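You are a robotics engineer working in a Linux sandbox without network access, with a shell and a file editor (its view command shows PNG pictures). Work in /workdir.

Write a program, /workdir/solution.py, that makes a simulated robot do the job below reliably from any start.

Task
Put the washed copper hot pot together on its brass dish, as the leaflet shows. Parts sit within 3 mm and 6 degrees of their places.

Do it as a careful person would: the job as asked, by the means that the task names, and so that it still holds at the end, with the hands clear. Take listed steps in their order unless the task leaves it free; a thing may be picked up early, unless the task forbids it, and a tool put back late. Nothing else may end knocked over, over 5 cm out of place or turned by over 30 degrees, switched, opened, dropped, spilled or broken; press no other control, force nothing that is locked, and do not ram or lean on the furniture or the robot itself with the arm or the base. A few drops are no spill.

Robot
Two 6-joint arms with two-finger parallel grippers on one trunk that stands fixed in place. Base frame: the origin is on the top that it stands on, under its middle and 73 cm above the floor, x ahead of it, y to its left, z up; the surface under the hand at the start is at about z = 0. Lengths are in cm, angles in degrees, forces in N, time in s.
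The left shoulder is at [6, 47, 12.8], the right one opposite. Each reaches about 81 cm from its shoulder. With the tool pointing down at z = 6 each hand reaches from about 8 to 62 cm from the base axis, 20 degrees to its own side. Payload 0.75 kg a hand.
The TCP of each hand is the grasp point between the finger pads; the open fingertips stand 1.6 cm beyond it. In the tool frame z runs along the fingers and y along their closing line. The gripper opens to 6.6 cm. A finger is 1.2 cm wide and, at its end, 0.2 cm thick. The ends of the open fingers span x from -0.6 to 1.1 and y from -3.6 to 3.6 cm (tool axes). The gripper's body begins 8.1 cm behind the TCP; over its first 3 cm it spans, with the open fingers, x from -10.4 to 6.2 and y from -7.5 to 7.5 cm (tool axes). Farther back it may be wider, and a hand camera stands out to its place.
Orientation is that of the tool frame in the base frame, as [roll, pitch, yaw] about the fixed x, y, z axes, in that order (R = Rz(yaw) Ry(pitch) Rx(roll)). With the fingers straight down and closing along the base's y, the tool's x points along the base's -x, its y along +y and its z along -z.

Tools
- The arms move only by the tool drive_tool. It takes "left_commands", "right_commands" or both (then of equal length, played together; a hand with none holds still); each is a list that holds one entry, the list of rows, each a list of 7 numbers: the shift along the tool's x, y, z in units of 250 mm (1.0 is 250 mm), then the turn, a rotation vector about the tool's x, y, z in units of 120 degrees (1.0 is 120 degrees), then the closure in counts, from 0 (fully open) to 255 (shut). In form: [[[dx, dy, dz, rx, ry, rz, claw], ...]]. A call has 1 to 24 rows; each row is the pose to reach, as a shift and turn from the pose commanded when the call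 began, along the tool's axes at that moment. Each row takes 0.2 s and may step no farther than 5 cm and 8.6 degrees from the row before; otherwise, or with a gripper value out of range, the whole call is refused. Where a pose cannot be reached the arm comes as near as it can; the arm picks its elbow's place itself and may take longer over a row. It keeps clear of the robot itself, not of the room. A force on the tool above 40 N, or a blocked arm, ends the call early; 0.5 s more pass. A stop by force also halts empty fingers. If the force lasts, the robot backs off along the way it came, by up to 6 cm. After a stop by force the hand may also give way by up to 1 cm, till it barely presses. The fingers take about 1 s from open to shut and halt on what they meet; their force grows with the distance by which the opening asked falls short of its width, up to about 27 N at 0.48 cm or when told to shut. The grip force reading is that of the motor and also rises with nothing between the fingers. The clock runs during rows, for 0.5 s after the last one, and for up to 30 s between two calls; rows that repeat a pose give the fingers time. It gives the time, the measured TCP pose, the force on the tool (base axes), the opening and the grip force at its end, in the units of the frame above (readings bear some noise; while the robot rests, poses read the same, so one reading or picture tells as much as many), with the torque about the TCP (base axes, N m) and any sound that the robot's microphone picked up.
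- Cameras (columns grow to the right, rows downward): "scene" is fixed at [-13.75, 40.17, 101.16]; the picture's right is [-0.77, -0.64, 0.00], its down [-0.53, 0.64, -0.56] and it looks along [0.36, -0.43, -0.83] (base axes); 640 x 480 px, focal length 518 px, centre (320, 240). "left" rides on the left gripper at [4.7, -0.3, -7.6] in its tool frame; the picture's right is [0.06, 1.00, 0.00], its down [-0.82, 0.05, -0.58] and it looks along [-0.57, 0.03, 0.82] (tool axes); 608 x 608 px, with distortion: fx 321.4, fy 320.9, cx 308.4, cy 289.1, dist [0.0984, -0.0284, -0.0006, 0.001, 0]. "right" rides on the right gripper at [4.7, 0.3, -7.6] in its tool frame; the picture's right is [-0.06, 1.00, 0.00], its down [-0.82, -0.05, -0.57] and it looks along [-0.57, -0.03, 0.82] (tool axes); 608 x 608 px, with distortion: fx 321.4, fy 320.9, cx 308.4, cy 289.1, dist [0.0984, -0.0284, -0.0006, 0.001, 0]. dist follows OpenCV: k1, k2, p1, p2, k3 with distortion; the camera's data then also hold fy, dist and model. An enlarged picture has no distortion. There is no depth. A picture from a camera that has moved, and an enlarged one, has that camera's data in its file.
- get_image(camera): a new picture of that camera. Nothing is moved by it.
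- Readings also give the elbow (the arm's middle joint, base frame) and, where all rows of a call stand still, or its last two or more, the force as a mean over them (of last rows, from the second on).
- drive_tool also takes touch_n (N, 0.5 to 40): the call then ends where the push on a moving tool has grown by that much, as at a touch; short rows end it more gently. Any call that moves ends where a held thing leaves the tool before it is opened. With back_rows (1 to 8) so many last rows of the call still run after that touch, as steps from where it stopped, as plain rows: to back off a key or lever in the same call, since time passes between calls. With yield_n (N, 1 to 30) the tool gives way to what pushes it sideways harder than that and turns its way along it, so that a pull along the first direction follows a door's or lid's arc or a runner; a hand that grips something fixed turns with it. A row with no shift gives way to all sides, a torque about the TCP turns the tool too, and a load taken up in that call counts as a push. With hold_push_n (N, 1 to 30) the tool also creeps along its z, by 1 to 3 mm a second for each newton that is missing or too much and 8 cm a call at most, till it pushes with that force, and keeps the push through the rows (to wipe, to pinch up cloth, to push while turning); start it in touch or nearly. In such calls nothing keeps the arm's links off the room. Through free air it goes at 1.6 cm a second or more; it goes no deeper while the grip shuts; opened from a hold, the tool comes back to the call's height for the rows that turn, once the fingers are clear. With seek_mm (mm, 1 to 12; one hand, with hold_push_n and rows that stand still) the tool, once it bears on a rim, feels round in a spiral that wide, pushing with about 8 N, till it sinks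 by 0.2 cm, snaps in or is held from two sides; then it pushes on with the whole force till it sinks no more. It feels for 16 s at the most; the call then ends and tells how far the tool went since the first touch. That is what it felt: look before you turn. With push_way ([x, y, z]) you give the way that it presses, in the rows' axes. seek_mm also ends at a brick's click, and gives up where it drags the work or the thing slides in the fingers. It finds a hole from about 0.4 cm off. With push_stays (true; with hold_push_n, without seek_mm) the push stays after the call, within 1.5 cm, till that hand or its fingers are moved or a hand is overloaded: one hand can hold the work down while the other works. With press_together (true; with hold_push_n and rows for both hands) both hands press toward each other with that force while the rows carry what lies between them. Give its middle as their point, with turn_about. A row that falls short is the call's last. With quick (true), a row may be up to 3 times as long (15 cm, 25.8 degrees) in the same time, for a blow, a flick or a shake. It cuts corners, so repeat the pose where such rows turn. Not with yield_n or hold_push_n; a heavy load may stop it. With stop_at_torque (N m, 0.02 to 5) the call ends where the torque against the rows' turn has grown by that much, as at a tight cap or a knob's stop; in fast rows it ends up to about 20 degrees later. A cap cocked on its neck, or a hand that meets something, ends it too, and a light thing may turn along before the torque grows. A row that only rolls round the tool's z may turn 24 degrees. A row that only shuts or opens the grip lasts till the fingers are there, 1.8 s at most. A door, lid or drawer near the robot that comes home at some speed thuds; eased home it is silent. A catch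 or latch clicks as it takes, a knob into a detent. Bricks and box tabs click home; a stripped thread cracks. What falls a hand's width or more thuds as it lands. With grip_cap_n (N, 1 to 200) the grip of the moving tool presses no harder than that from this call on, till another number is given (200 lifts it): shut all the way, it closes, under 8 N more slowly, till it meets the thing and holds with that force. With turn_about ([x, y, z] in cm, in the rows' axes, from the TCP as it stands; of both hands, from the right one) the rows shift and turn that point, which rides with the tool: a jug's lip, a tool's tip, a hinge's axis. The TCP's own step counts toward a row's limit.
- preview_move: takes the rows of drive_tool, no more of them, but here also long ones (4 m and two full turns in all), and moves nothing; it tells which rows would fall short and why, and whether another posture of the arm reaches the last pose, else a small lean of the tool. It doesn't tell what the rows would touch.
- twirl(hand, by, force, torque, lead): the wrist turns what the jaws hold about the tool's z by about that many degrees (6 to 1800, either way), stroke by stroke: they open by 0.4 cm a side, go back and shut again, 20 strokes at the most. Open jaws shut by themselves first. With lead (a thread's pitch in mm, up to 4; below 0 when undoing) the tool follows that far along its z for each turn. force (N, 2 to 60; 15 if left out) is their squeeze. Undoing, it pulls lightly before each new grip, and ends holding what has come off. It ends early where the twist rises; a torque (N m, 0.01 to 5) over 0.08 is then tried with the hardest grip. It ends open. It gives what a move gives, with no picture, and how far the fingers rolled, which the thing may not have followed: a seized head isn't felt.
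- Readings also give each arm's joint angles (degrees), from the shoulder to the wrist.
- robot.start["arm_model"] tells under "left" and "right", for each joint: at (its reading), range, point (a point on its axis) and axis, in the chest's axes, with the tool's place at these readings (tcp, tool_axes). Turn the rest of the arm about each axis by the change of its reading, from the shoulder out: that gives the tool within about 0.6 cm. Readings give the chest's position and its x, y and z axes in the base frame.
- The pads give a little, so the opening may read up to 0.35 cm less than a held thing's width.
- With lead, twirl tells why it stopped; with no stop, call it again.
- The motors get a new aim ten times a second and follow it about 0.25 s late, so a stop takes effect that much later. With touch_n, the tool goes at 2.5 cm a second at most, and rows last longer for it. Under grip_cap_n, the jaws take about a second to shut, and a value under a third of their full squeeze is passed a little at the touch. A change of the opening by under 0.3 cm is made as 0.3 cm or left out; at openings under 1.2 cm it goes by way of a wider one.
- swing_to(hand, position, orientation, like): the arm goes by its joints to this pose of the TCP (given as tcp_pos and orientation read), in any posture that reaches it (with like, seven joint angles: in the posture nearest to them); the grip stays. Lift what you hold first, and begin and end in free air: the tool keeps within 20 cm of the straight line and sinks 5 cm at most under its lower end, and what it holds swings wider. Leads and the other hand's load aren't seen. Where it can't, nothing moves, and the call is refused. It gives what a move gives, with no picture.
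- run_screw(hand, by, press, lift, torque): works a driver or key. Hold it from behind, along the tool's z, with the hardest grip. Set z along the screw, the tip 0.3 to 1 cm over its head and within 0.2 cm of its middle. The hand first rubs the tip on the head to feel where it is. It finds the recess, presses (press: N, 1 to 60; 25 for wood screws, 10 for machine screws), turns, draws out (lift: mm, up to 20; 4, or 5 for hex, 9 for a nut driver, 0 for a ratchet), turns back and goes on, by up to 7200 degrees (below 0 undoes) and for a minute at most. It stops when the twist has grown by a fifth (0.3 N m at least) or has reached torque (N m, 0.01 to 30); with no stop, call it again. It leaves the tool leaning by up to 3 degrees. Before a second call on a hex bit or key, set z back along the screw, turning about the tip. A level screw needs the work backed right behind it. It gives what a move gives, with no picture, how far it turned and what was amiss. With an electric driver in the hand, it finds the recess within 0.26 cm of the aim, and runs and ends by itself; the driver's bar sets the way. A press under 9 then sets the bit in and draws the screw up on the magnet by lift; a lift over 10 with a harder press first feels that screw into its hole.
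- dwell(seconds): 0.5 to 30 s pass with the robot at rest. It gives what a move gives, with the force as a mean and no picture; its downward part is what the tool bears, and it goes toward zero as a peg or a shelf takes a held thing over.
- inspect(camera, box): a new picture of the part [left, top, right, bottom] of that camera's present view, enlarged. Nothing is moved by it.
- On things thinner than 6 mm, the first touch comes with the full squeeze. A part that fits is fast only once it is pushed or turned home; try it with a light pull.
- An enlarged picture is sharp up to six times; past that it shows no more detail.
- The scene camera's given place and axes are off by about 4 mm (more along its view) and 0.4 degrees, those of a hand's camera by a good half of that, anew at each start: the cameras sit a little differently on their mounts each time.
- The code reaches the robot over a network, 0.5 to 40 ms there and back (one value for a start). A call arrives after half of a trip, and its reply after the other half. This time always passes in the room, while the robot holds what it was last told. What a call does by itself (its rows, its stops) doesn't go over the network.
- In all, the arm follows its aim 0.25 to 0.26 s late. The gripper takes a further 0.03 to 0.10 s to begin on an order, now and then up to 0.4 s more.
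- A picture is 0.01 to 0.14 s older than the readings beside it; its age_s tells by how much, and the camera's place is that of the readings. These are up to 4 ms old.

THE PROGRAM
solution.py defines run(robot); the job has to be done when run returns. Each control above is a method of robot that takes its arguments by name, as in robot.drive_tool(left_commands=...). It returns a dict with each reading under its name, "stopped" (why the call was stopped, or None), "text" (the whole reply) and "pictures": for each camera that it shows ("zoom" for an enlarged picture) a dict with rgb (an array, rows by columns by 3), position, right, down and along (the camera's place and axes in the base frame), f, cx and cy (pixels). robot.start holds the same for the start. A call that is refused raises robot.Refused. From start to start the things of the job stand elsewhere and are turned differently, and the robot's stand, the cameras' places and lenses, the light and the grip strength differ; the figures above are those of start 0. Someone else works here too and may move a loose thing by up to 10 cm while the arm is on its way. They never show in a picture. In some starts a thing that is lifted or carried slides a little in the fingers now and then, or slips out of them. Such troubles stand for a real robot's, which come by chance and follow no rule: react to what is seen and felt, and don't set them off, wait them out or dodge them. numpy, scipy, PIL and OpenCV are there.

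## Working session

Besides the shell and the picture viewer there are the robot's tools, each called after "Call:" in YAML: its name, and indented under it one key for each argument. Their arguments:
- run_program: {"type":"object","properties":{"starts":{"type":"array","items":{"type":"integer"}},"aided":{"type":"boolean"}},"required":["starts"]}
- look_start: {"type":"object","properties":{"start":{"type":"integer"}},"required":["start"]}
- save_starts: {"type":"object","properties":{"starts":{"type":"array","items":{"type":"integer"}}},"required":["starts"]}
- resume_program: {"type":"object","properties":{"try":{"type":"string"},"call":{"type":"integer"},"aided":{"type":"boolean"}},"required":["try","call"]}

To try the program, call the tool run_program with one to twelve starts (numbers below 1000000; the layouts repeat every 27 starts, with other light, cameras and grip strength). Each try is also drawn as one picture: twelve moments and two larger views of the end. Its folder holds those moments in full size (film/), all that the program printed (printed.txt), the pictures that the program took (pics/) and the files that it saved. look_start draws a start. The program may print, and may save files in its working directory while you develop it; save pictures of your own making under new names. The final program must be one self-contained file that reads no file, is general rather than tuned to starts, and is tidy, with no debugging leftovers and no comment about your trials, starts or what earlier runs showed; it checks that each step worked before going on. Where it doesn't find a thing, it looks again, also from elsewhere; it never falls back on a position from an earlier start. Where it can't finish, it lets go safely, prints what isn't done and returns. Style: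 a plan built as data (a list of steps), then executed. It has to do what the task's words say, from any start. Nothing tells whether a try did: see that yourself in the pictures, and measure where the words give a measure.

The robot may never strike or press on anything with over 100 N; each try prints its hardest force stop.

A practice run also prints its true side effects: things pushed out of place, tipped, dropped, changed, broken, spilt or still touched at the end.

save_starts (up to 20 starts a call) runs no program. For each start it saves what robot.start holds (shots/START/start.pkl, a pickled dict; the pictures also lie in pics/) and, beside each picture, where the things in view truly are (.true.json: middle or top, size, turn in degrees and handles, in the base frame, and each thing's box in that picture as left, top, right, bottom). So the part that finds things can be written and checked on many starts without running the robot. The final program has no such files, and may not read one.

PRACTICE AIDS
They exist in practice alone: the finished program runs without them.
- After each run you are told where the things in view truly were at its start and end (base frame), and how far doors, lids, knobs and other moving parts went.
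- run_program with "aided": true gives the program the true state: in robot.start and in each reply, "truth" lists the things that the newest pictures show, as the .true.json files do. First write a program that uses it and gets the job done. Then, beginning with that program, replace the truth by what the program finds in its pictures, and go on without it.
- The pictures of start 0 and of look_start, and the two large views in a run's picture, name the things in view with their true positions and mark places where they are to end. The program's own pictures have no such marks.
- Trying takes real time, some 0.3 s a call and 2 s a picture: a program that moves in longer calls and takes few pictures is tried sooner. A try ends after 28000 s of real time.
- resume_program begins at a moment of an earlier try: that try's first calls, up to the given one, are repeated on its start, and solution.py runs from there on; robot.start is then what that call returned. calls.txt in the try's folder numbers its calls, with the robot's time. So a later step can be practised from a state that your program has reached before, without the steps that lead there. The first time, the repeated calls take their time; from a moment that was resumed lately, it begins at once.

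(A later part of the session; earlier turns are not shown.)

```bash
cd /workdir && cat src/50_arm.py src/60_world.py
```

```text
# ---------------------------------------------------------------- arms

OPEN = 6.6
FINGERTIP = np.array([0.28, 0, 1.6])
DOWN = np.diag([-1.0, 1.0, -1.0])
FLANGE = about(1, 90)
JOINT_RANGE = np.array([[-135, 135], [-70, 70], [16, 158], [-110, 110], [15, 123], [-171, 171]], float)
JOINT_OFFSETS = np.array([1.2, 0.8, 1.0, 2.5, 1.5, 3.0])
JOINT_PLAY = np.array([0.27, 1.6, -0.65, 0.22, 0.45, 0.25])
FADE = (1, 0.85, 0.85, 0.65, 0.65, 0.35, 0.35, 0, 0)
SLACK = spread(0.15, 0.35)
FINGER = np.array([(x, y, z) for z, xs, thick in ((1.6, (-0.25, 0.8), 0.2), (-4.5, (-1.3, 2.1), 2.7), (-8.1, (-1.4, 2.0), 2.6))
                   for x in xs for y in (0, thick)])
FINGER_BALLS = np.array([(-0.05, 0.12, 1.35, 0.25), (0.6, 0.12, 1.35, 0.25), (-0.05, 0.35, 0.4, 0.45), (0.65, 0.35, 0.4, 0.45),
                         (-0.05, 0.6, -0.9, 0.65), (0.75, 0.6, -0.9, 0.65), (0, 0.95, -2.6, 1.0), (0.8, 0.95, -2.6, 1.0),
                         (0.3, 1.3, -5.0, 2.0), (0.3, 1.3, -7.3, 2.0)])
HAND_BALLS = np.array([(x, y, -10.2, 2.8) for x in (-4, 0, 3.6) for y in (-5, 0, 5)]
                      + [(-8.2, y, -10.4, 3.0) for y in (-2.5, 2.5)]
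                      + [(5.2, 0, -8.8, 2.6), (-7, 0, -14, 3.8), (0, 0, -14, 4.8), (0, 0, -18, 4.5)])
LINK_BALLS = np.array([(0.5, 0, 4.5), (0.75, 0, 4.5), (1, 0, 5), (1, 0.2, 4), (1, 0.4, 4), (1, 0.6, 4), (1, 0.8, 4), (1, 1, 4.5)])


class Linkage(Frame):
    """An arm's six joints, in degrees. Their errors are the offsets of the true angles from the read ones."""

    def __init__(self, belief, lengths, parent):
        super().__init__(belief, np.eye(4), np.diag(JOINT_OFFSETS ** 2), parent)
        self.lengths, self.read, self.offsets = lengths, np.zeros(6), np.zeros(6)

    def forward(self, q):
        """The tool's pose, the elbow and the wrist, from the shoulder."""
        q = np.moveaxis(q, -1, 0)
        upper = about(2, q[0]) @ about(1, q[1])
        fore = upper @ about(1, q[2] - 90)
        hand = fore @ about(0, q[3]) @ about(1, q[4]) @ about(0, q[5])
        elbow = upper[..., 2] * self.lengths[0]
        wrist = elbow + fore[..., 0] * self.lengths[1]
        return pose(hand @ FLANGE, wrist + hand[..., 0] * self.lengths[2]), elbow, wrist

    def inverse(self, T):
        def arccos(value):
            return np.degrees(np.arccos(np.clip(value, -1, 1)))

        def arctan(y, x):
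            return np.degrees(np.arctan2(y, x))

        a, b, c = self.lengths
        wrist = T[..., :3, 3] - c * T[..., :3, 2]
        d = norm(wrist, axis=-1)
        azimuth = arctan(wrist[..., 1], wrist[..., 0])
        shoulder = arccos(wrist[..., 2] / d) - arccos((a * a + d * d - b * b) / (2 * a * d))
        bend = arccos((d * d - a * a - b * b) / (2 * a * b))
        M = (about(2, azimuth) @ about(1, shoulder + bend - 90)).swapaxes(-1, -2) @ T[..., :3, :3] @ FLANGE.T
        return np.stack([azimuth, shoulder, bend, arctan(M[..., 1, 0], -M[..., 2, 0]), arccos(M[..., 0, 0]),
                         arctan(M[..., 0, 1], M[..., 0, 2])], -1)

    def freedom(self):
        return step_between(self.local, self.forward(self.read + self.offsets + 0.01 * np.eye(6))[0]).T / 0.01

    def correct(self, step):
        self.offsets = self.offsets + step
        self.local = self.forward(self.read + self.offsets)[0]


class Arm:
    """Drives one hand to true poses, making up for the joints' offsets and friction."""

    def __init__(self, robot, belief, side):
        self.robot, self.side, self.held = robot, side, None
        start, model = robot.start, robot.start["arm_model"][side]
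        points = np.array([model["point"][i] for i in (1, 3, 5)] + [model["tcp"]])
        self.shoulder = pose(p=points[0] + start["chest position"])
        self.base = Frame(belief, self.shoulder, spread(0.4, 0.3))
        self.joints = Linkage(belief, norm(np.diff(points, axis=0), axis=1), self.base)
        self.tool = Frame(belief, np.eye(4), SLACK, self.joints)
        self.note(start)
        self.mount = inv(self.reading) @ camera_pose(start["pictures"][side])
        self.camera = Frame(belief, self.mount, spread(0.2, 0.25), self.tool)
        self.aim, self.sag, self.trials, self.claw = self.joints.read, np.zeros(6), 0, 0

    def note(self, reply):
        """Takes in the readings of a reply."""
        R = Rotation.from_euler("xyz", reply[self.side + "_orientation"], degrees=True).as_matrix()
        self.reading, self.opening = pose(R, reply[self.side + "_tcp_pos"]), reply[self.side + "_opening"]
        read = self.joints.inverse(inv(self.shoulder) @ self.reading)
        keep = np.exp(-norm(read - self.joints.read) / 30)
        self.tool.local = nudged(np.eye(4), keep * step_between(np.eye(4), self.tool.local))
        self.tool.loosen((1 - keep ** 2) * SLACK, keep)
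        self.joints.read = read
        self.joints.correct(0)

    def solve(self, poses):
        """The joint readings at which the tool truly has those poses."""
        return self.joints.inverse(inv(self.base.T) @ poses @ inv(self.tool.local)) - self.joints.offsets

    @staticmethod
    def strain(q):
        """How awkward a posture is; infinite beyond the joints' ranges."""
        room = np.minimum(q - JOINT_RANGE[:, 0], JOINT_RANGE[:, 1] - q)
        cost = (6 * np.exp(-room.clip(0) / [5, 5, 14, 15, 9, 10])).sum(axis=-1) + (abs(q[..., 3]) + abs(q[..., 5])) / 200
        return np.where((room > 0).all(axis=-1), cost, np.inf)

    def balls(self, q, opening):
        """Centres and radii of spheres round the fingers, the hand and the links, in that order."""
        T, elbow, wrist = self.joints.forward(q + self.joints.offsets)
        finger = FINGER_BALLS + [0, opening / 2, 0, 0]
        hand = np.vstack([finger, finger * [1, -1, 1, 1], HAND_BALLS])
        links = LINK_BALLS[:, :1] * elbow[..., None, :] + LINK_BALLS[:, 1:2] * (wrist - elbow)[..., None, :]
        centres = apply(self.base.T, np.concatenate([apply(T, hand[:, :3]), links], axis=-2))
        return centres, np.r_[hand[:, 3], LINK_BALLS[:, 2]]

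    def body(self, first=0):
        return Balls(np.column_stack(self.balls(self.joints.read, self.opening))[first:])

    def fingers(self):
        return [(Block((FINGER + [0, self.opening / 2, 0]) * [1, side, 1]), self.tool.T) for side in (1, -1)]

    def send(self, aims):
        """Plays joint aims as rows, and raises if the call fell short or the hand lost what it held."""
        rows = inv(self.joints.forward(self.aim)[0]) @ self.joints.forward(aims)[0]
        rows = np.c_[rows[:, :3, 3] / 25, np.degrees(turn_of(rows[:, :3, :3])) / 120]
        commands = [[[*map(float, row), self.claw] for row in rows]]
        try:
            reply = self.robot.drive_tool(**{self.side + "_commands": commands})
        except self.robot.Refused as refusal:
            raise Trouble(f"a move of the {self.side} arm was refused: {refusal}")
        self.note(reply)
        self.aim = aims[-1]
        short = reply["stopped"] or ("out of reach" in reply["text"] and "a pose was out of reach")
        if short:
            self.aim, self.sag = self.joints.read, np.zeros(6)
        if self.held and not self.holds(self.held):
            raise Trouble(f"the {self.held.name} left the fingers")
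        if short:
            raise Trouble(f"the {self.side} arm stopped: {short}")

    def holds(self, thing):
        return abs(self.opening - thing.grip.width) < 0.3

    @staticmethod
    def effort(steps):
        """The number of brisk rows that steps take."""
        return np.maximum(norm(steps[..., :3], axis=-1) / 3.0, np.degrees(norm(steps[..., 3:], axis=-1)) / 5.5)

    def play(self, path):
        """Sends joint angles with the sag added, split where a step is too long for one row."""
        aims = np.vstack([self.aim, path + self.sag])
        poses = self.joints.forward(aims)[0]
        counts = np.ceil(self.effort(step_between(poses[:-1], poses[1:])) / 1.5).clip(1).astype(int)
        aims = np.array([a + (b - a) * (k + 1) / n for a, b, n in zip(aims, aims[1:], counts) for k in range(n)])
        for part in np.array_split(aims, -(-len(aims) // 24)):
            self.send(part)

    def follow(self, poses):
        """Goes through true tool poses, one a row."""
        for part in np.array_split(self.solve(poses), -(-len(poses) // 22)):
            self.play(part)
            lag, self.trials = self.aim - self.joints.read, 0
            self.sag = self.sag.clip(lag - abs(JOINT_PLAY), lag + abs(JOINT_PLAY))

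    def line(self, goal, pace):
        step = step_between(self.tool.T, goal)
        count = int(self.effort(step) / pace) + 1
        return nudged(self.tool.T, np.outer(np.arange(1, count + 1) / count, step))

    def glide(self, goal, pace):
        """A slow straight move with a fading tremor, which keeps friction from holding the joints off their aims."""
        path = self.solve(self.line(goal, pace))
        tremor = np.r_[np.ones(len(path) - 1), FADE]
        tremor[-2::-2] *= -1
        self.play(path[np.arange(len(tremor)).clip(0, len(path) - 1)] + np.outer(tremor, JOINT_PLAY))

    def settle(self, goal, point=(0, 0, 0), within=0.1):
        """Closes in on a pose through free air, learning the sag, until that point of the tool is in place."""
        for _ in range(6):
            miss = apply(goal, point) - apply(self.tool.T, point)
            twist = np.degrees(norm(step_between(self.tool.T, goal)[3:]))
            if self.trials and norm(miss[:2]) < within and abs(miss[2]) < 2.5 * within and twist < 0.3 + 5 * within:
                return
            self.glide(goal, 0.25)
            self.trials += 1
            self.sag += (self.aim - self.joints.read - self.sag) / min(self.trials, 2)

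    def height_over(self, goal):
        return self.tool.T[2, 3] - goal[2, 3]

    def grip(self, opening):
        claw = int(round(255 * (1 - min(opening, OPEN) / OPEN)))
        if claw != self.claw or opening - self.opening > 0.3:
            self.claw = claw
            self.send(self.aim[None])


# ---------------------------------------------------------------- planning

BOARD = 0.8
LEANS = np.array([-20, -10, 0, 10, 20, 30, 40, 50, 65, 80])
YAWS = np.arange(0, 360, 15)
RELAY_COST = 14.0
FIXTURES = [(Shape([Lathe([(0, 0), (wide, 0), (wide, foot), (thin, foot), (thin, high), (0, high)])]), pose(p=(x, y, 0)))
            for x, y, wide, foot, thin, high in ((-3, 0, 6.5, 7, 3.5, 60), (4, 47, 11, 2.5, 6, 9), (4, -47, 11, 2.5, 6, 9))]


class Thing(Frame):
    def __init__(self, belief, name):
        super().__init__(belief, np.eye(4), spread(1, 1))
        self.name, self.kind = name, name.split()[0]
        self.known = self.dropped = self.in_scene = False
        self.shape, self.grip = SHAPES[self.kind], GRIPS.get(self.kind)
        self.core = 0.45 * np.ptp(self.shape.skin[:, 1])
        if self.grip:
            grip, sides = self.grip, (1, -1) if self.grip.wall else (0,)
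            self.leans, side = np.array(list(product(LEANS, sides)), float).T
            sine, cosine = np.sin(np.radians(self.leans)), np.cos(np.radians(self.leans))
            pinch = np.c_[0 * side, grip.wall * side, grip.low + 0.5 * abs(sine) + grip.deep * cosine]
            tools = pose(about(1, -self.leans) @ DOWN, pinch) @ pose(p=grip.deep * UP - FINGERTIP)
            self.grasps = pose(about(2, YAWS), (*grip.at, 0)) @ tools[:, None]

    @property
    def middle(self):
        return apply(self.T, self.shape.middle)

    @property
    def last(self):
        """Where it was last known to be, if it ever was."""
        return self.middle if self.local[:3, 3].any() else None

    def spun(self, yaw):
        """A turn of the thing about the point where it is gripped."""
        pivot = pose(p=(*self.grip.at, 0))
        return pivot @ pose(about(2, yaw)) @ inv(pivot)


def clearance(points, obstacles):
    """Distance from the table, from the leaflet that leans behind the work, and from the obstacles."""
    room = np.minimum(points[..., 2], 0.94 * (54.5 + 0.35 * points[..., 2] - points[..., 0]))
    for shape, T in obstacles + FIXTURES:
        room = np.minimum(room, shape.distance(apply(inv(T), points)))
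    return room


def by_yaw(table):
    """A table of grasp costs, for each yaw that the thing might have."""
    return np.array([np.roll(table, -k, axis=-1) for k in range(len(YAWS))])


def cheapest(table):
    return np.unravel_index(table.argmin(), table.shape)


class Planner:
    """Chooses arms, grasps, viewpoints and routes that keep clear of everything known."""

    def __init__(self, arms, things):
        self.arms, self.things = arms, things
        self.chance, self.setbacks = np.random.default_rng(0), 0

    def known(self, *skip):
        stack = self.things["dish"].known
        return [thing for thing in self.things.values()
                if thing.known and thing not in skip and (stack or not isinstance(thing.parent, Thing))]

    def lost(self):
        return [thing for thing in self.things.values() if not thing.known]

    def obstacles(self, *skip):
        return [(thing.shape, thing.T) for thing in self.known(*skip)]

    def other(self, arm):
        return self.arms[arm is self.arms[0]]

    def grasp_costs(self, thing, T, hover, obstacles=None):
        """The cost of holding the thing at T, and at a hover from there, by arm, lean and yaw of the grasp."""
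        obstacles = self.obstacles(thing) if obstacles is None else obstacles
        fingers, tables = 2 * len(FINGER_BALLS), []
        for arm in self.arms:
            cost = (np.where(thing.leans > 0, thing.leans / 28, thing.leans / 12) ** 2)[:, None] + 0 * YAWS
            for shift in hover, np.zeros(3):
                q = arm.solve(shifted(T @ thing.grasps, shift))
                cost = cost + arm.strain(q) / 2
            usable = np.isfinite(cost)
            if usable.any():
                centres, radii = arm.balls(q[usable], thing.grip.room)
                room = clearance(centres, obstacles)
                room[:, fingers:] = np.minimum(room[:, fingers:], thing.shape.distance(apply(inv(T), centres[:, fingers:]))) - 0.8
                room -= radii
                cost[usable] += np.where(room.min(axis=1) > 0.1, (1.5 * np.exp(-room.clip(0) / 0.6)).sum(axis=1), np.inf)
            tables.append(cost)
        return np.array(tables)

    def source_costs(self, thing, T=None):
        return self.grasp_costs(thing, thing.T if T is None else T, 6 * UP)

    def seat_costs(self, thing, step, seat, obstacles=None):
        aside, up = step.stops[0]
        return self.grasp_costs(thing, seat, seat[:3, :3] @ [0, aside, up + 1], obstacles)

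    @staticmethod
    def transfer_cost(source, target):
        return min((source + target).min(), source.min() + target.min() + 1.5 * RELAY_COST)

    def lid_costs(self, pot):
        """For each yaw of the pot at that pose, how hard the lids are to put on."""
        steps = [step for step in PLAN if step.yaw is not None]
        lids = [self.things[step.part] for step in steps]
        sources, costs = [self.source_costs(lid) for lid in lids], []
        for T in pot @ pose(about(2, YAWS)):
            target = self.seat_costs(lids[0], steps[0], T @ pose(p=steps[0].rise * UP), [(SHAPES["pot"], T)])
            costs.append([self.transfer_cost(source, target) for source in sources])
        costs = np.minimum(costs, 200)
        return (costs + np.roll(costs[:, ::-1], len(YAWS) // 2, axis=0)).min(axis=1)

    def free_spots(self, thing):
        """Poses on the board where the thing has room in any yaw."""
        pivot = np.array([*thing.grip.at, 0])
        reach = norm((thing.shape.skin - pivot)[:, :2], axis=1).max()
        spots = np.array(list(product(np.arange(20 + thing.shape.radius * 0.6, 48, 4), np.arange(-32, 33, 4), [BOARD])))
        columns = spots[:, None] + np.outer([1, 3, 6, 10], UP)
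        room = np.min([shape.distance(apply(inv(T), columns)) for shape, T in self.obstacles(thing)], axis=(0, 2))
        return [pose(p=spot - pivot) for spot in spots[room > min(reach + 2.0, room.max() - 0.5)]]

    def resting_place(self, arm):
        """Where the arm can set down what it holds."""
        thing = arm.held
        places = np.array([spot @ thing.spun(yaw) for spot in self.free_spots(thing) for yaw in YAWS])
        tools = places @ inv(thing.local)
        q = arm.solve(tools)
        cost = arm.strain(q) + arm.strain(arm.solve(shifted(tools, 4 * UP))) + self.setbacks * self.chance.random(len(q))
        cost += 0.1 * norm(places[:, :3, 3] - thing.T[:3, 3], axis=1)
        centres, radii = arm.balls(q, thing.grip.room)
        cost += 30 * (0.5 - (clearance(centres, self.obstacles(thing)) - radii).min(axis=1)).clip(0)
        if np.isinf(cost.min()):
            raise Trouble(f"no place to set the {thing.name} down")
        return places[cost.argmin()]

    def hemmed_in(self, arm):
        centres, radii = arm.balls(arm.joints.read, arm.opening)
        everything = [(thing.shape, thing.T) for thing in self.things.values()]
        return (clearance(centres, everything) - radii).min() < 4

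    def leg(self, thing, step, seat):
        """Arm, grasp and the thing's pose at the end of its next move, and whether that is its seat.

        Where no grasp suits both ends, or there is no seat, the thing is set down on a free spot."""
        source, best, onward = self.source_costs(thing), (np.inf, None), None
        source = source + 3 * max(self.setbacks - 1, 0) * self.chance.random(source.shape)
        if seat is not None:
            extra = np.zeros(len(YAWS)) if step.yaw is None else np.where(YAWS, np.inf, 0)
            if thing.kind == "pot":
                extra = self.lid_costs(seat)
            targets = by_yaw(self.seat_costs(thing, step, seat)) + (extra - extra.min())[:, None, None, None]
            k, a, *grasp = index = cheapest(source + targets)
            best = (source + targets)[index], (self.arms[a], thing.grasps[tuple(grasp)], seat @ thing.spun(YAWS[k]), True)
            onward = targets.min(axis=0)
        if onward is None or best[0] > source.min() + onward.min() + RELAY_COST:
            for spot in self.free_spots(thing):
                between = by_yaw(self.source_costs(thing, spot))
                total = source + between + RELAY_COST + 0.03 * norm(spot[:3, 3] - thing.T[:3, 3])
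                total += (between + (0 if onward is None else onward)).min(axis=(1, 2, 3), keepdims=True)
                k, a, *grasp = index = cheapest(total)
                if total[index] < best[0]:
                    best = total[index], (self.arms[a], thing.grasps[tuple(grasp)], spot @ thing.spun(YAWS[k]), False)
        if not np.isfinite(best[0]):
            raise Trouble(f"no arm can move the {thing.name} from where it lies")
        return best[1]

    def vantages(self, arm, target, distance, elevation, screens, baseline=None):
        """Tool poses from which the arm's camera looks at the target past its own fingers, the best first."""
        home = heading(arm.shoulder[:3, 3] - target)
        azimuth, slope, away = np.array(list(product(home + np.arange(-105, 106, 15), elevation + np.arange(-10, 31, 10),
                                                     distance * np.array([0.85, 1, 1.2, 1.45, 1.8])))).T
        back = (about(2, azimuth) @ about(1, -slope))[..., 0]
        right = unit(np.cross(back, UP))
        cameras = pose(np.stack([right, np.cross(right, back), -back], -1) @ about(0, -22), target + away[:, None] * back)
        tools = cameras @ inv(arm.camera.local)
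        q = arm.solve(tools)
        cost = arm.strain(q) + 4 * away / distance + ((slope - elevation) / 15) ** 2
        if baseline is not None:
            cost += 3 * (back @ baseline) ** 2
        usable = np.flatnonzero(np.isfinite(cost))
        centres, radii = arm.balls(q[usable], OPEN)
        room = clearance(centres, self.obstacles(arm.held) + [(self.other(arm).body(), np.eye(4))]) - radii
        usable = usable[room.min(axis=1) > 4.5]
        usable = usable[np.argsort(cost[usable])[:60]]
        marks = target + np.vstack([np.zeros(3), 2 * np.eye(3), -2 * np.eye(3)[:2]])
        for i in usable:
            cost[i] += 12 * screened(marks, cameras[i, :3, 3], screens).mean()
        return tools[usable[np.argsort(cost[usable])]]

    def route(self, arm, goal):
        """Tool poses to the goal, round the shoulder. A held thing goes upright and as low as is clear."""
        held, shoulder = arm.held, arm.shoulder[:3, 3]
        upright = DOWN
        if held:
            axis = held.local[:3, 2]
            upright = about(1, np.degrees(np.arctan2(-axis[0], -axis[2]))) @ DOWN

        def polar(T):
            azimuth = heading(T[:3, 3] - shoulder)
            M = about(2, -azimuth) @ T[:3, :3] @ upright.T
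            tilt = swing(UP, M[:, 2])
            return np.array([norm((T[:3, 3] - shoulder)[:2]), azimuth, T[2, 3], heading((tilt.T @ M)[:, 0]), *turn_of(tilt)[:2]])

        def poses(stops):
            radius, azimuth, height, spin = stops.T[:4]
            R = about(2, azimuth)
            return pose(R @ turn(np.c_[stops[:, 4:], 0 * spin]) @ about(2, spin) @ upright,
                        R[..., 0] * radius[:, None] + np.c_[np.tile(shoulder[:2], (len(spin), 1)), height])

        def between(stops, places):
            return np.array([np.interp(places, np.arange(len(stops)), column) for column in stops.T]).T

        def bends(end, height, pull):
            inner = end - [pull, 0, 0, 0, 0, 0]
            return [end, inner + [0, 0, max(height - end[2], 0), 0, 0, 0], inner + [0, 0, height - end[2], 0, 0, 0]]

        def cost(stops):
            T = poses(stops)
            rows = arm.effort(step_between(T[:-1], T[1:]))
            return (rows * (1 + (0.25 * (stops[1:, 2] + stops[:-1, 2] - 2 * lowest).clip(0) / 2 if held else 0))).sum()

        first, last = polar(arm.tool.T), polar(goal)
        lowest = BOARD + 2.8 - (apply(held.local, held.shape.skin) @ upright[2]).min() if held else 17.0
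        options = [np.array(bends(first, height, a) + bends(last, height, b)[::-1])
                   for height, a, b in product(lowest + np.array([0, 2, 4, 7, 10, 14, 18, 23]), *[(0, 6, 13, 22, -8)] * 2)]
        if not held or norm(goal[:3, 3] - arm.tool.T[:3, 3]) < 15:
            options.append(np.array([first, last]))
        options.sort(key=cost)
        obstacles, partner = self.obstacles(held), self.other(arm).body()
        for margin, stops in product((2.6, 1.5), options):
            places = np.linspace(0, len(stops) - 1, 16 * len(stops))
            T = poses(between(stops, places))
            gone = np.r_[0, np.cumsum(arm.effort(step_between(T[:-1], T[1:])) + 1e-6)]
            pace = 0.65 if held else 1.0
            share = np.linspace(0, 1, int(gone[-1] / pace * 1.3) + 3)
            along = gone[-1] * (share - 0.1 * np.sin(2 * np.pi * share) / np.pi)
            T = poses(between(stops, np.interp(along, gone, places)))
            q = arm.solve(T)
            excess = np.maximum(JOINT_RANGE[:, 0] - q, q - JOINT_RANGE[:, 1])
            if (excess > np.maximum(excess[0], excess[-1]).clip(0) + 3).any() or abs(np.diff(q, axis=0)).max() > 25:
                continue
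            centres, radii = arm.balls(q, arm.opening)
            if held:
                centres = np.concatenate([centres, apply(T @ held.local, held.shape.skin)], axis=1)
                radii = np.r_[radii, np.zeros(len(held.shape.skin))]
            room = (np.minimum(clearance(centres, obstacles), partner.distance(centres) - 1.5) - radii).min(axis=1)
            need = np.minimum(margin, np.minimum(room[0] + 0.5 * along, room[-1] + 0.5 * (gone[-1] - along)) - 0.3)
            if (room >= need).all():
                return T[1:]
        raise Trouble(f"no clear way for the {arm.side} arm")
```

```bash
cd /workdir && cat src/70_sight.py src/80_job.py
```

```text
# ---------------------------------------------------------------- looking

def rests(kind, fallen):
    """The turns in which a part may rest: standing, leaning on the board's edge, or after a fall."""
    shape = SHAPES[kind]
    if shape.yaw_period:
        return about(2, np.arange(0, shape.yaw_period, 20))
    if fallen:
        return np.vstack([about(2, np.arange(0, 360, 20)) @ about(1, 90), about(2, YAWS[::3]) @ about(1, 24)])
    return about(1, np.array(LOOKS[kind].tilts))


def on_table(point, margin):
    return -margin - 5 < point[0] < 56 + margin and abs(point[1]) < 78 + margin


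class Sight:
    """Takes pictures and brings what they show into the belief. A camera is named by its arm, or None."""

    def __init__(self, robot, belief, planner):
        self.robot, self.belief, self.planner = robot, belief, planner
        self.scene = Frame(belief, camera_pose(robot.start["pictures"]["scene"]), spread(0.55, 0.4))
        for arm in planner.arms:
            if arm.opening > OPEN - 0.1:
                picture = self.wrap(arm, robot.start["pictures"][arm.side])
                self.measure(picture, arm.tool, FINGER_EDGES, spread(0.02, 0.1), [], need=0.5)

    def wrap(self, arm, data):
        picture = Picture(data)
        read = arm.reading @ arm.mount if arm else camera_pose(self.robot.start["pictures"]["scene"])
        picture.arm, picture.eye, picture.offset = arm, arm.camera if arm else self.scene, inv(read) @ picture.pose
        return picture

    def snap(self, arm, centre=None, radius=0):
        """A picture, enlarged round a sphere if one is given."""
        name = arm.side if arm else "scene"
        lens, box = self.robot.start["pictures"][name], None
        size = np.array(lens["rgb"].shape[1::-1])
        if centre is not None:
            local = apply(inv((arm.camera if arm else self.scene).T), centre)
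            ray = local[:2] / max(local[2], 1)
            k1, k2 = lens.get("dist", (0, 0))[:2]
            middle = ray * (1 + k1 * (ray @ ray) + k2 * (ray @ ray) ** 2) * lens["f"] + [lens["cx"], lens["cy"]]
            half = max(radius / max(local[2], 1) * lens["f"] * np.sqrt(1 + ray @ ray), size.min() / 12)
            if half < 0.36 * size.min() or not arm:
                half = min(half, 0.3 * size.max()) * size / size.max() if not arm else half
                middle = middle.clip(half, size - half)
                box = [float(v) for v in (*(middle - half), *(middle + half))]
        reply = self.robot.inspect(camera=name, box=box) if box else self.robot.get_image(camera=name)
        return self.wrap(arm, reply["pictures"]["zoom" if box else name])

    def screens(self, viewer, *skip):
        """Whatever may stand between that camera and a thing."""
        screens = self.planner.obstacles(*skip)
        for arm in self.planner.arms:
            screens += arm.fingers() + ([] if arm is viewer else [(arm.body(2 * len(FINGER_BALLS)), np.eye(4))])
        return screens

    def measure(self, picture, frame, shape, blur, screens, need=0.3, scales=(1, 0.4, 0), learn=True):
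        prior = self.belief.doubt(frame, picture.eye) + blur
        found = fit(picture, picture.eye.T @ picture.offset, shape, frame.T, prior, screens, scales)
        if learn and found.good(need):
            self.belief.learn(frame, picture.eye, prior, step_between(frame.T, found.T), found.info)
        return found

    def track(self, picture, thing, jump=None, **options):
        """Fits a thing near where it is believed to be, or a jump away if it clearly fits better there."""
        ray = thing.middle - picture.eye.T[:3, 3]
        blur = spread(0.012 + 0.3 * norm(ray) / picture.focal[0], 0.35)
        blur[:3, :3] += np.outer(ray, ray) * (0.02 / thing.shape.radius) ** 2
        screens = self.screens(picture.arm, thing)
        if jump is not None:
            near, far = (self.measure(picture, thing, thing.shape, blur + k * jump, screens, learn=False) for k in (0, 1))
            if far.good(0.36) and far.share > 0.25 and near.support < 0.8 * far.support:
                thing.loosen(jump)
        return self.measure(picture, thing, thing.shape, blur, screens, **options)

    def review(self, picture, *skip, **options):
        """Tracks the known things in a picture, those that look largest first. Returns their fits."""
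        view = inv(picture.eye.T @ picture.offset)
        places = {thing: apply(view, thing.middle) for thing in self.planner.known(*skip)}
        things = [thing for thing, p in places.items() if 4 < p[2] and picture.inside(picture.project(p), 0)]
        things.sort(key=lambda thing: norm(places[thing]) / thing.shape.radius)
        return {thing: self.track(picture, thing, **options) for thing in things}

    def matches(self, picture, kind, floor, fallen, allowed):
        """(likeness, pose) of the places where the picture may show a part of that kind."""
        camera, shape, screens = picture.eye.T @ picture.offset, SHAPES[kind], self.screens(picture.arm)
        tried, rated = [], []
        for _, T in scan(picture, camera, shape, rests(kind, fallen), floor, allowed):
            middle = apply(T, shape.middle)
            if len(tried) < 8 and sum(norm(middle - other) < 1.5 for other in tried) < 1 + fallen \
                    and not screened(middle[None] + UP, camera[:3, 3], screens)[0]:
                tried.append(middle)
                found = fit(picture, camera, shape, T, spread((0.4, 0.4, 0.35), 7 if shape.radius < 5 else 2, 12), screens)
                rated.append((likeness(picture, camera, kind, found, screens), found.T))
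        return rated

    def discover(self, pictures, floor=0.6, fallen=False, allowed=on_table):
        """Takes up the lost things that the pictures surely show, the large ones first."""
        for large in True, False:
            kinds = sorted({thing.kind for thing in self.planner.lost() if (thing.shape.radius > 5) == large})
            rated = [(*match, kind, picture) for kind in kinds for picture in pictures
                     for match in self.matches(picture, kind, floor, fallen, allowed)]
            for score, T, kind, picture in sorted(rated, key=lambda item: -item[0]):
                thing = next((each for each in self.planner.lost() if each.kind == kind), None)
                if not thing or score < LOOKS[kind].sure:
                    continue
                rivals = [each for each in self.planner.known() if not each.parent and not thing.dropped
                          and norm((each.middle - apply(T, thing.shape.middle))[:2]) < max(each.core, thing.core)]
                if all(large and each.shape.radius < 5 for each in rivals):
                    for each in rivals:
                        each.known = False
                    self.adopt(picture, thing, T)

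    def adopt(self, picture, thing, T):
        cov = spread((8, 8, 0.45), 6 if thing.shape.radius < 5 else 2, 10)
        thing.reset(T, cov)
        thing.known, thing.dropped, thing.in_scene = True, False, picture.arm is None
        self.track(picture, thing, scales=(0, 0))
        if thing.kind == "dish":
            tilt = turn_of(swing(thing.T[:3, 2], UP))
            self.belief.impose(thing, np.r_[0, 0, BOARD - thing.T[2, 3], tilt], spread((100, 100, 0.04), 0.15, 1000))


# ---------------------------------------------------------------- the job

TILES = [np.array([29.0, y, 0]) for y in (-52, -20, 12, 44)]
SPOTS = [np.array([x, y, 0.0]) for x, y in ((30, 38), (30, -38), (22, 10), (22, -10), (42, 18), (42, -18), (14, 28), (14, -28),
                                            (42, 52), (42, -52), (18, -62), (18, 62))]
SLIDE = spread(0.5, 7)
NUDGE = spread((0.9, 0.9, 0.15), 3, 6)
PATIENCE = 7


class Job:
    def __init__(self, robot):
        belief = Belief()
        self.arms = [Arm(robot, belief, side) for side in ("left", "right")]
        self.things = {name: Thing(belief, name) for name in ["dish"] + [step.part for step in PLAN]}
        self.planner = Planner(self.arms, self.things)
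        self.sight = Sight(robot, belief, self.planner)
        self.built, self.uncalibrated = [], list(self.arms)

    # moving about

    def travel(self, arm, goal):
        arm.follow(self.planner.route(arm, goal))

    def park(self, arm):
        home = pose(DOWN, arm.shoulder[:3, 3] + [21, 0, 13])
        if norm(arm.tool.T[:3, 3] - home[:3, 3]) > 3:
            self.travel(arm, home)

    def rise(self, arm, height):
        """Lifts the hand straight up, as far as it reaches."""
        poses = arm.line(shifted(arm.tool.T, height * UP), 0.2)
        strain = arm.strain(arm.solve(poses))
        beyond = np.flatnonzero(np.isinf(strain) & np.maximum.accumulate(np.isfinite(strain)))
        arm.follow(poses[:beyond[0]] if len(beyond) else poses)

    def face(self, arm, target, distance, elevation, screens, baseline=None):
        """Brings an empty hand's camera to look at the target. Returns whether there was a way."""
        for tool in self.planner.vantages(arm, target, distance, elevation, screens, baseline)[:4]:
            try:
                route = self.planner.route(arm, tool)
            except Trouble:
                continue
            arm.follow(route)
            arm.grip(OPEN)
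            return True
        return False

    # finding things

    def overlook(self, arm, spot, elevation=55):
        """A picture of a spot from well above it, taken into the belief; none if the arm finds no way."""
        self.park(self.planner.other(arm))
        if not self.face(arm, spot, 40, elevation, []):
            return []
        picture = self.sight.snap(arm)
        self.sight.review(picture)
        return [picture]

    def survey(self):
        """Checks that the loose things lie where they did, and searches for those that do not."""
        for arm in self.arms:
            self.park(arm)
        pictures = [self.sight.snap(None, tile, 32) for tile in TILES]
        fits = [self.sight.review(picture, *self.stack()[1:], learn=False) for picture in pictures]
        for thing in self.planner.known():
            own = [each[thing] for each in fits if thing in each]
            if any(found.good() for found in own):
                thing.in_scene = thing.in_scene or any(found.good(0.45) and found.share > 0.8 for found in own)
            elif thing.in_scene and any(found.share > 0.8 for found in own):
                thing.known = False
        self.sight.discover(pictures)
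        while self.uncalibrated and self.things["dish"].known:
            self.sight.discover(self.overlook(self.uncalibrated[0], self.things["dish"].T[:3, 3]))
            self.uncalibrated.pop(0)
        for thing in self.planner.lost():
            if thing.last is not None:
                self.search_near(thing)
        for spot, far in [(spot, far) for far in (False, True) for spot in SPOTS]:
            if self.planner.lost():
                pictures = self.overlook(self.arms[int(spot[1] < 0) ^ far], spot)
                for fallen in (False, True)[:1 + any(thing.last is not None for thing in self.planner.lost())]:
                    self.sight.discover(pictures, fallen=fallen)
        missing = self.planner.lost()
        if missing:
            for thing in self.planner.known(*self.stack()):
                self.lose(thing)
            raise Trouble("not found: " + ", ".join(thing.name for thing in missing))

    def search_near(self, thing):
        """Looks round the place where a thing was last, from both sides; a dropped one may lie on the stack."""
        place = thing.last * [1, 1, 0]
        floors = [0.6] + thing.dropped * [self.top(each) for each in self.stack() if each.kind in ("dish", "grate", "lid")]
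        for arm in sorted(self.arms, key=lambda arm: norm(arm.shoulder[:3, 3] - place)):
            pictures = [] if thing.known else self.overlook(arm, place)
            for fallen, floor in product((False, True)[:1 + thing.dropped], floors):
                centre, radius = (place, 30) if floor < BOARD else (self.things["dish"].middle, 8)
                self.sight.discover(pictures, floor, fallen, lambda p, margin: norm((p - centre)[:2]) < radius + margin)

    def lose(self, thing, dropped=False):
        thing.known, thing.dropped = False, dropped
        thing.reset(thing.T, spread(1, 1))

    # checking the stack

    def stack(self):
        return [self.things["dish"]] + [self.things[step.part] for step in self.built]

    @staticmethod
    def top(thing):
        return thing.T[2, 3] + thing.shape.lathes[0].profile[:, 1].max()

    def seat(self, step):
        return self.things[step.on].T @ pose(about(2, step.yaw or 0), step.rise * UP)

    def misfit(self, step):
        """How far the part is from its seat: sideways, and in height or tilt at its rim."""
        thing = self.things[step.part]
        miss = inv(self.seat(step)) @ thing.T
        aside = norm(miss[:2, 3]) + (0 if step.yaw is None else 0.3 * thing.shape.radius * abs(miss[1, 0]))
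        return aside, abs(miss[2, 3]) + thing.shape.radius * np.radians(angle(miss[:3, 2], UP))

    def sits(self, step):
        aside, height = self.misfit(step)
        return aside < 0.3 and height < 0.3 + 0.01 * self.things[step.part].shape.radius

    def watch(self, arms, step):
        """Measures a part against the stack with those arms' cameras."""
        thing, base, dish = self.things[step.part], self.things[step.on], self.things["dish"]
        centre = (thing.middle + base.middle) / 2
        radius = max(each.shape.span + norm(each.middle - centre) for each in (thing, base))
        thing.loosen(spread(0.1, 1.2))
        dish.loosen(spread((0.05, 0.05, 0), 0, 0.3))
        marks = sorted((each for each in self.stack() if each is not thing), key=lambda each: (each is not base, -each.core))
        part_seen = stack_seen = False
        for arm in arms:
            picture = self.sight.snap(arm, centre, radius)
            stack_seen |= any([self.sight.track(picture, each).good() for each in marks])
            part_seen |= self.sight.track(picture, thing, None if part_seen else SLIDE).good()
        if not stack_seen:
            self.lose(dish)
            raise Trouble(f"the {base.name} is not where it was")
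        if not part_seen:
            if not any(arm.held is thing for arm in self.arms):
                self.lose(thing, dropped=True)
            raise Trouble(f"the {thing.name} was not seen over its seat")

    # handling parts

    def spot(self, arm, thing):
        picture = self.sight.snap(arm)
        thing.loosen(spread(0.15, 1.5))
        if not self.sight.track(picture, thing, NUDGE).good():
            self.lose(thing)
            raise Trouble(f"the {thing.name} is not where it was")
        self.sight.review(picture, thing)

    def pick(self, arm, thing, grasp):
        grip, tool = thing.grip, thing.T @ grasp
        clear = (thing.shape.skin[:, 2].max() - grip.low + 1.3) * UP
        back = UP if tool[2, 0] < 0 else tool[:3, 2] / tool[2, 2]
        hovers = shifted(tool, np.outer(np.arange(max(14 - tool[2, 3], 7), 3, -1), back))
        self.park(self.planner.other(arm))
        self.travel(arm, hovers[np.isfinite(arm.strain(arm.solve(hovers))).argmax()])
        arm.grip(OPEN)
        self.spot(arm, thing)
        for _ in range(3):
            above = shifted(thing.T @ grasp, clear)
            arm.settle(above, within=0.2)
            self.spot(arm, thing)
            if norm(shifted(thing.T @ grasp, clear)[:3, 3] - above[:3, 3]) < 0.5:
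                break
        arm.grip(grip.room)
        tool = thing.T @ grasp
        arm.settle(shifted(tool, clear), within=0.2)
        arm.glide(tool, 0.12)
        if arm.height_over(tool) < 0.7:
            arm.settle(tool, within=0.13)
        if arm.height_over(tool) < 0.5:
            arm.grip(0)
        if not arm.holds(thing):
            arm.grip(grip.room)
            self.lose(thing)
            raise Trouble(f"the fingers did not close on the {thing.name}")
        thing.reset(inv(grasp), spread(0.2, 3), arm.tool)
        arm.held, thing.in_scene = thing, False
        self.rise(arm, 3)
        arm.settle(shifted(tool, 3 * UP), within=0.4)

    def place(self, arm, step, goal):
        thing, base, helper = self.things[step.part], self.things[step.on], self.planner.other(arm)
        seat = inv(base.T) @ goal
        (wide, high), (aside, low) = step.stops

        def tool(aside, up):
            T = base.T @ seat @ pose(p=(0, aside, up)) @ inv(thing.local)
            if np.isinf(arm.strain(arm.solve(T))):
                raise Trouble(f"the {thing.name} cannot be brought to its seat in this grip")
            return T

        def align():
            for _ in range(4):
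                arm.settle(tool(aside, low), thing.local[:3, 3])
                self.watch(eyes, step)
                miss = apply(tool(aside, low) @ thing.local, thing.shape.skin) - apply(thing.T, thing.shape.skin)
                if norm(miss[:, :2], axis=1).max() < 0.2 and abs(miss[:, 2]).max() < 0.45:
                    return

        self.travel(arm, tool(wide, high))
        target = goal[:3, 3] + UP
        screens = [screen for screen in self.sight.screens(helper, thing, *self.stack()) if not isinstance(screen[0], Block)]
        eyes = [helper] * self.face(helper, target, 24, 28, screens, unit(arm.camera.T[:3, 3] - target)) + [arm]
        self.watch(eyes, step)
        arm.settle(tool(wide, high), thing.local[:3, 3], within=0.2)
        arm.glide(tool(aside + wide / 3, low + 1), 0.25)
        for probe in np.vstack([np.zeros((2, 3)), 0.16 * about(2, [0, 120, 240])[..., 0]]):
            align()
            for push in 0.25, 0.7, 1.2:
                arm.glide(shifted(tool(aside / 2, 0), probe - push * UP), 0.06)
                if arm.height_over(tool(0, 0)) < 0.15:
                    break
            self.watch(eyes, step)
            if self.misfit(step)[1] < 0.3 + 0.02 * thing.shape.radius:
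                break
            arm.glide(tool(aside, low), 0.15)
        else:
            raise Trouble(f"the {thing.name} did not go down into its seat")
        self.release(arm, base)
        for _ in range(2):
            self.watch(eyes, step)
            if self.sits(step):
                local = pose(about(2, heading(thing.local[:3, 0])), (*thing.local[:2, 3], step.rise))
                thing.reset(local, spread((0.04, 0.04, 0.04), 0.25, 0.5), base)
                return self.built.append(step)
        raise Trouble(f"the {thing.name} does not sit right")

    def set_down(self, arm, goal):
        thing = arm.held
        self.travel(arm, shifted(goal, 3 * UP) @ inv(thing.local))
        picture = self.sight.snap(arm)
        self.sight.track(picture, thing, SLIDE)
        self.sight.review(picture, thing)
        arm.settle(shifted(goal, 1.5 * UP) @ inv(thing.local), thing.local[:3, 3], within=0.3)
        arm.glide(shifted(goal, -0.8 * UP) @ inv(thing.local), 0.1)
        self.release(arm, None)

    def release(self, arm, base):
        thing, arm.held = arm.held, None
        thing.reset(inv(base.T) @ thing.T if base else thing.T, spread(0.15, 2) if base else spread(0.5, 3), base)
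        arm.grip(thing.grip.room)
        self.rise(arm, thing.shape.skin[:, 2].max() - thing.grip.low + 2)
        arm.grip(OPEN)

    def match_lids(self, step):
        """Gives each lid the side of the pot that is easier for it."""
        first, second = self.things["lid 1"], self.things["lid 2"]
        sources = [self.planner.source_costs(lid) for lid in (first, second)]
        seats = [self.planner.seat_costs(first, step, self.seat(step) @ pose(about(2, yaw))) for yaw in (0, 180)]
        costs = np.minimum([[self.planner.transfer_cost(source, seat) for seat in seats] for source in sources], 200)
        if np.trace(costs[::-1]) < np.trace(costs):
            first.name, second.name = second.name, first.name
            self.things.update({lid.name: lid for lid in (first, second)})

    def assemble(self, step):
        if step.yaw == 0 and not any(self.things[name].parent for name in ("lid 1", "lid 2")):
            self.match_lids(step)
        thing = self.things[step.part]
        for _ in range(3):
            arm, grasp, goal, final = self.planner.leg(thing, step, self.seat(step))
            self.pick(arm, thing, grasp)
            if final:
                return self.place(arm, step, goal)
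            self.set_down(arm, goal)
        raise Trouble(f"found no grip to bring the {thing.name} to its seat")

    def recover(self):
        """Frees both hands: what is still held is set down on the board."""
        for arm in self.arms:
            if arm.held and not arm.holds(arm.held):
                self.lose(arm.held, dropped=True)
                arm.held = None
            if arm.held:
                self.rise(arm, 3.5)
                self.set_down(arm, self.planner.resting_place(arm))
            else:
                arm.grip(max(arm.opening, 2))
                if self.planner.hemmed_in(arm):
                    self.rise(arm, 6)
                arm.grip(OPEN)

    def execute(self, plan):
        """Works through the steps, and after a setback frees the hands, looks again and tries anew."""
        self.planner.setbacks = 0
        while self.planner.setbacks < PATIENCE and len(self.built) < len(plan):
            try:
                if self.planner.setbacks:
                    self.recover()
                self.survey()
                self.assemble(next(step for step in plan if step not in self.built))
                self.planner.setbacks = 0
            except Trouble as trouble:
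                print(f"Setback: {trouble}.")
                self.planner.setbacks += 1
        return [step for step in plan if step not in self.built]

    def leave(self):
        for _ in range(3):
            try:
                if self.planner.setbacks:
                    self.recover()
                for arm in self.arms:
                    self.park(arm)
                return
            except Trouble as trouble:
                print(f"Setback: {trouble}.")
                self.planner.setbacks += 1


def run(robot):
    job = Job(robot)
    undone = job.execute(PLAN)
    job.leave()
    for step in undone:
        print(f"Not done: the {step.part} is not on the {step.on}.")
    if not undone:
        print("The hot pot stands assembled on its dish.")
```

```bash
cd /workdir && cat dev/hooks.py dev/ed.py dev/sum.sh dev/build.py dev/tools.py dev/montage.py; ls runs; du -sh runs; df -h . | tail -1
```

```text
# ================================================================ DEV HOOKS
import time as _time, pickle as _pickle, traceback as _tb
np.set_printoptions(precision=2, suppress=True, linewidth=200)
class _D: pass
D = _D()
def L(*a):
    print(f'[{D.calls}]', *a, file=D.log, flush=True)
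def _key(n): return n.split()[-1]
_H = dict(dish=1.8, pan=2.6, grate=1.6, pedestal=6, pot=10, lid=3, pipe=6.6, damper=3.2)
def _truthpose(t):
    n = _key(t['name']); R = about(2, t['yaw']); c = np.array(t['centre'])
    if t['tilt']: R = about(1, -t['tilt']) @ R
    return pose(R, c - R @ [0, 4.4 if n == 'lid' else 0, _H[n] / 2])
class _Robot:
    def __init__(s, r): s.r = r; s.start = r.start; s.Refused = r.Refused
    def __getattr__(s, n):
        def call(**k):
            D.calls += 1; r = getattr(s.r, n)(**k); D.clock = r.get('clock', D.clock); D.force = [r.get(a + '_wrist_force') for a in ('left', 'right')]
            if r.get('truth'): D.truth = r['truth']
            extra = [l for l in r['text'].split('\n') if l and 'joints allow' not in l and not l.startswith(('left_', 'right_', 'chest', 'clock', 'stops so far', 'stopped in'))]
            if n == 'drive_tool' and (r['stopped'] or extra): L('TEXT', r['stopped'], extra)
            if n != 'drive_tool': D.pics += 1; D.last = list(r['pictures'].values())[0]
            return r
        return call
def _wrap(cls, name, before=None, after=None):
    f = getattr(cls, name)
    def g(*a, **k):
        if before: before(*a, **k)
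        try: r = f(*a, **k)
        except Trouble as e:
            if not getattr(e, 'told', 0): L('TROUBLE in', name, e); e.told = 1
            raise
        if after: after(r, *a, **k)
        return r
    setattr(cls, name, g)
def _flush():
    if D.pic is not None:
        cv2.imwrite(f'v/{D.piccall:04d}_{D.tag}_{D.pic.arm.side[0] if D.pic.arm else "s"}.jpg', D.im, [1, 80])
    D.pic = None
def _canvas(picture):
    if D.pic is not picture:
        _flush(); D.pic, D.piccall, D.tag, D.row = picture, D.calls, D.phase, 0
        D.im = (255 * (picture.rgb[:, :, ::-1] / 255.) ** .6).astype(np.uint8).copy()
_measure = Sight.measure
def _m(self, picture, frame, shape, blur, screens, need=.3, scales=(1, .4, 0), learn=True):
    cam = picture.eye.T @ picture.offset; T0 = frame.T; prior = self.belief.doubt(frame, picture.eye) + blur
    f = _measure(self, picture, frame, shape, blur, screens, need, scales, learn)
    name = getattr(frame, 'name', 'fingers'); st = step_between(T0, f.T); good = f.good(need)
    if not learn and picture.arm: D.alt.append(f'{f.support:.2f}'); return f
    alt, D.alt = D.alt, []
    if f.count < 12: return f
    _canvas(picture)
    if picture.arm and good: D.fits.append(dict(call=D.calls, name=name, phase=D.phase, view=inv(cam) @ f.T, cam=cam, T=f.T, support=f.support, count=f.count, share=f.share, screens=[(next((k for k, v in SHAPES.items() if v is s), None) or s.__dict__, S) for s, S in screens]))
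    px, n, m, _ = outline(picture, cam, shape, f.T, screens)
    if len(px):
        s, e = picture.peaks(px, n, 4); w = pull(s, e, m, np.zeros(6), 1.)[0]
        for p, k in zip(px, w): cv2.circle(D.im, tuple(np.rint(p * 8).astype(int)), 7, ((0, 255, 0) if good else (255, 255, 0)) if k > .3 else (255, 0, 255), -1, cv2.LINE_AA, 3)
    D.row += 1; cv2.putText(D.im, f'{name} {f.support:.2f}', (4, 14 + 16 * D.row), 0, .5, (0, 255, 255), 1)
    L('   fit', picture.arm.side[0] if picture.arm else 's', name, 'OK ' if good else 'BAD', f'{f.support:.2f}/{f.count}/{f.share:.1f} step', st[:3], np.degrees(st[3:]).round(1), f'chi {np.sqrt(st @ inv(prior) @ st):.1f} sd {np.sqrt(np.trace(prior[:3, :3]) / 3):.2f}', *alt)
    return f
Sight.measure = _m
def _phase(p): D.phase = p.replace(' ', '')
def _rel(job, step):
    th = job.things[step.part]; m = inv(job.seat(step)) @ th.T; sd = np.sqrt(np.diag(th.belief.doubt(th, job.things[step.on])))
    return f'rel {m[:3, 3]} tilt {angle(m[:3, 2], UP):.1f} yaw {heading(m[:3, 0]):.1f} sd {sd[:3]} misfit {np.array(job.misfit(step))}'
_wrap(Job, 'pick', lambda s, arm, th, g: (_phase('pick' + th.name), L('PICK', th.name, arm.side, 'lean', round(float(np.degrees(np.arcsin(g[2, 0])))), th.T[:3, 3], 'tilt', round(angle(th.T[:3, 2], UP)), 'q', arm.solve(th.T @ g).round(), 't', D.clock)))
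_wrap(Job, 'place', lambda s, arm, st, *a: (_phase('place' + st.part), L('PLACE', st.part, arm.side)))
_wrap(Job, 'set_down', lambda s, arm, g: (_phase('down' + arm.held.name), L('SETDOWN', g[:3, 3])))
_wrap(Job, 'watch', None, lambda r, s, arms, step: L('  watch', r, _rel(s, step)))
_wrap(Job, 'release', lambda s, arm, base: L('  release'))
_wrap(Planner, 'route', None, lambda r, s, arm, goal: L('  route', arm.side, len(r), 'to', goal[:3, 3], 'zmax', r[:, 2, 3].max().round(1), 'q', arm.solve(goal).round()))
_wrap(Arm, 'grip', None, lambda r, s, o: L('  grip', o, '->', s.opening))
def _c0(s, *a, **k): D.c0 = D.calls
_wrap(Arm, 'settle', _c0, lambda r, s, goal, point=(0, 0, 0), within=.1: L('  settle', D.calls - D.c0, 'calls, off', apply(s.tool.T, point) - apply(goal, point), f'{np.degrees(norm(step_between(goal, s.tool.T)[3:])):.1f}', 'sag', s.sag))
_wrap(Arm, 'glide', None, lambda r, s, goal, pace: pace != .25 and L('  glide off', (s.tool.T - goal)[:3, 3], 'lag-sag', s.aim - s.joints.read - s.sag))
_wrap(Job, 'survey', lambda s: (_phase('survey'), L('SURVEY')))
_wrap(Job, 'recover', lambda s: (_phase('recover'), L('RECOVER')))
_wrap(Job, 'overlook', lambda s, arm, spot, *a: L(' overlook', arm.side, spot, 'lost', [t.name for t in s.planner.lost()]))
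_wrap(Job, 'assemble')
_wrap(Sight, 'adopt', None, lambda r, s, pic, th, T: L(' ADOPT', th.name, pic.arm.side if pic.arm else 'scene', th.middle, 'tilt', round(angle(th.T[:3, 2], UP))))
_wrap(Sight, 'matches', None, lambda r, s, pic, kind, floor, fallen, *a: r and max(q for q, _ in r) > .35 and L('   match', kind, floor, fallen, [(round(float(q), 2), T[:3, 3].round().tolist()) for q, T in r if q > .35]))
_run = run
def run(robot):
    import os; os.makedirs('v', exist_ok=True)
    D.log, D.calls, D.pics, D.pic, D.phase, D.truth, D.clock = open('log.txt', 'w'), 0, 0, None, 'start', [], 0
    D.fits = []; D.alt = []; t0 = _time.time(); c0 = _time.process_time()
    try: _run(_Robot(robot))
    except Exception: L(_tb.format_exc()); print(_tb.format_exc()[-200:])
    finally: _flush(); _pickle.dump(D.fits, open('fits.pkl', 'wb'))
    print(f'calls {D.calls} pics {D.pics} wall {_time.time() - t0:.0f} cpu {_time.process_time() - c0:.0f} clock {D.clock}')
def sub(p, old, new, count=1):
    p='/workdir/'+p;s=open(p).read(); assert old in s, (p, old); open(p,'w').write(s.replace(old,new) if count==0 else s.replace(old,new,count))
def between(p, a, b, new):
    p='/workdir/'+p;s=open(p).read(); i=s.index(a); j=s.index(b,i) if b else len(s); open(p,'w').write(s[:i]+new+s[j:])
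#!/bin/bash
# brief view of runs
for d in "$@"; do echo "== $d"; grep "TROUBLE\|SETDOWN\|Error" $d/log.txt | cut -c1-170; done
import glob,os,sys
def source(dev=False):
    return ''.join(open(f).read() for f in sorted(glob.glob('/workdir/src/*.py')))+(open('/workdir/dev/hooks.py').read() if dev else '')
if __name__=='__main__':
    open('/workdir/solution.py','w').write(source(sys.argv[1:]!=['final']))
import sys,pickle,json,glob,time; sys.path.insert(0,'/workdir/dev')
import build; open('/workdir/dev/sol.py','w').write(build.source())
from sol import *
from montage import montage
np.set_printoptions(precision=2,suppress=True,linewidth=170)
def key(n): return n.split()[-1]
def truthpose(t):
    n=key(t['name']);R=about(2,t['yaw']);c=np.array(t['centre'])
    if t['tilt']: R=about(1,-t['tilt'])@R
    return pose(R,c-R@[0,4.4 if n=='lid' else 0,dict(dish=1.8,pan=2.6,grate=1.6,pedestal=6,pot=10,lid=3,pipe=6.6,damper=3.2)[n]/2])
def draw(pic,items,scale=1,img=None,gain=True):
    im=pic.rgb[:,:,::-1].copy() if img is None else img
    if gain: im=(255*(im/255.)**.65).astype(np.uint8)
    im=cv2.resize(im,None,fx=scale,fy=scale,interpolation=cv2.INTER_CUBIC)
    for it in items:
        cam,shape,T=it[:3];sc=it[3] if len(it)>3 else ()
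        px,n,m,_=outline(pic,cam,shape,T,sc)
        if not len(px): continue
        st,ex=pic.peaks(px,n,4);w=pull(st,ex,m,np.zeros(6),1.)[0]
        for p,k in zip(px,w): cv2.circle(im,tuple(np.rint(((p+.5)*scale-.5)*8).astype(int)),8,(0,255,0) if k>.3 else (255,0,255),-1,cv2.LINE_AA,3)
    return im
def loadpic(f):
    d=json.load(open(f[:-4]+'.json'));d['rgb']=cv2.imread(f)[:,:,::-1];return Picture(d)
import sys,cv2,numpy as np
def montage(files,out,cols=3,scale=1.0,label=True):
    ims=[]
    for f in files:
        im=cv2.imread(f) if isinstance(f,str) else f
        if scale!=1: im=cv2.resize(im,None,fx=scale,fy=scale,interpolation=cv2.INTER_AREA if scale<1 else cv2.INTER_CUBIC)
        if label and isinstance(f,str): cv2.putText(im,f[-28:],(4,14),0,0.45,(0,255,255),1)
        ims.append(im)
    h=max(i.shape[0] for i in ims);w=max(i.shape[1] for i in ims)
    rows=(len(ims)+cols-1)//cols
    M=np.zeros((rows*h,cols*w,3),np.uint8)
    for k,i in enumerate(ims): M[k//cols*h:k//cols*h+i.shape[0],k%cols*w:k%cols*w+i.shape[1]]=i
    cv2.imwrite(out,M)
if __name__=='__main__':
    montage(sys.argv[4:],sys.argv[1],int(sys.argv[2]),float(sys.argv[3]))
003_start0
004_start0
005_start0
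005_start10
005_start12
005_start2
005_start20
005_start6
006_start0
007_start0
008_start0
009_start0
010_start1
010_start10
010_start3
010_start5
011_start3
012_start3
013_start100
013_start101
013_start102
013_start103
013_start104
013_start105
013_start106
013_start107
013_start108
013_start109
013_start110
013_start111
014_start3
015_start3
015_start5
016_start3
017_start200
017_start201
017_start202
017_start203
018_start200
018_start201
018_start202
018_start203
1.2G	runs
/dev/vda        252G  2.7G   79G   4% /
```

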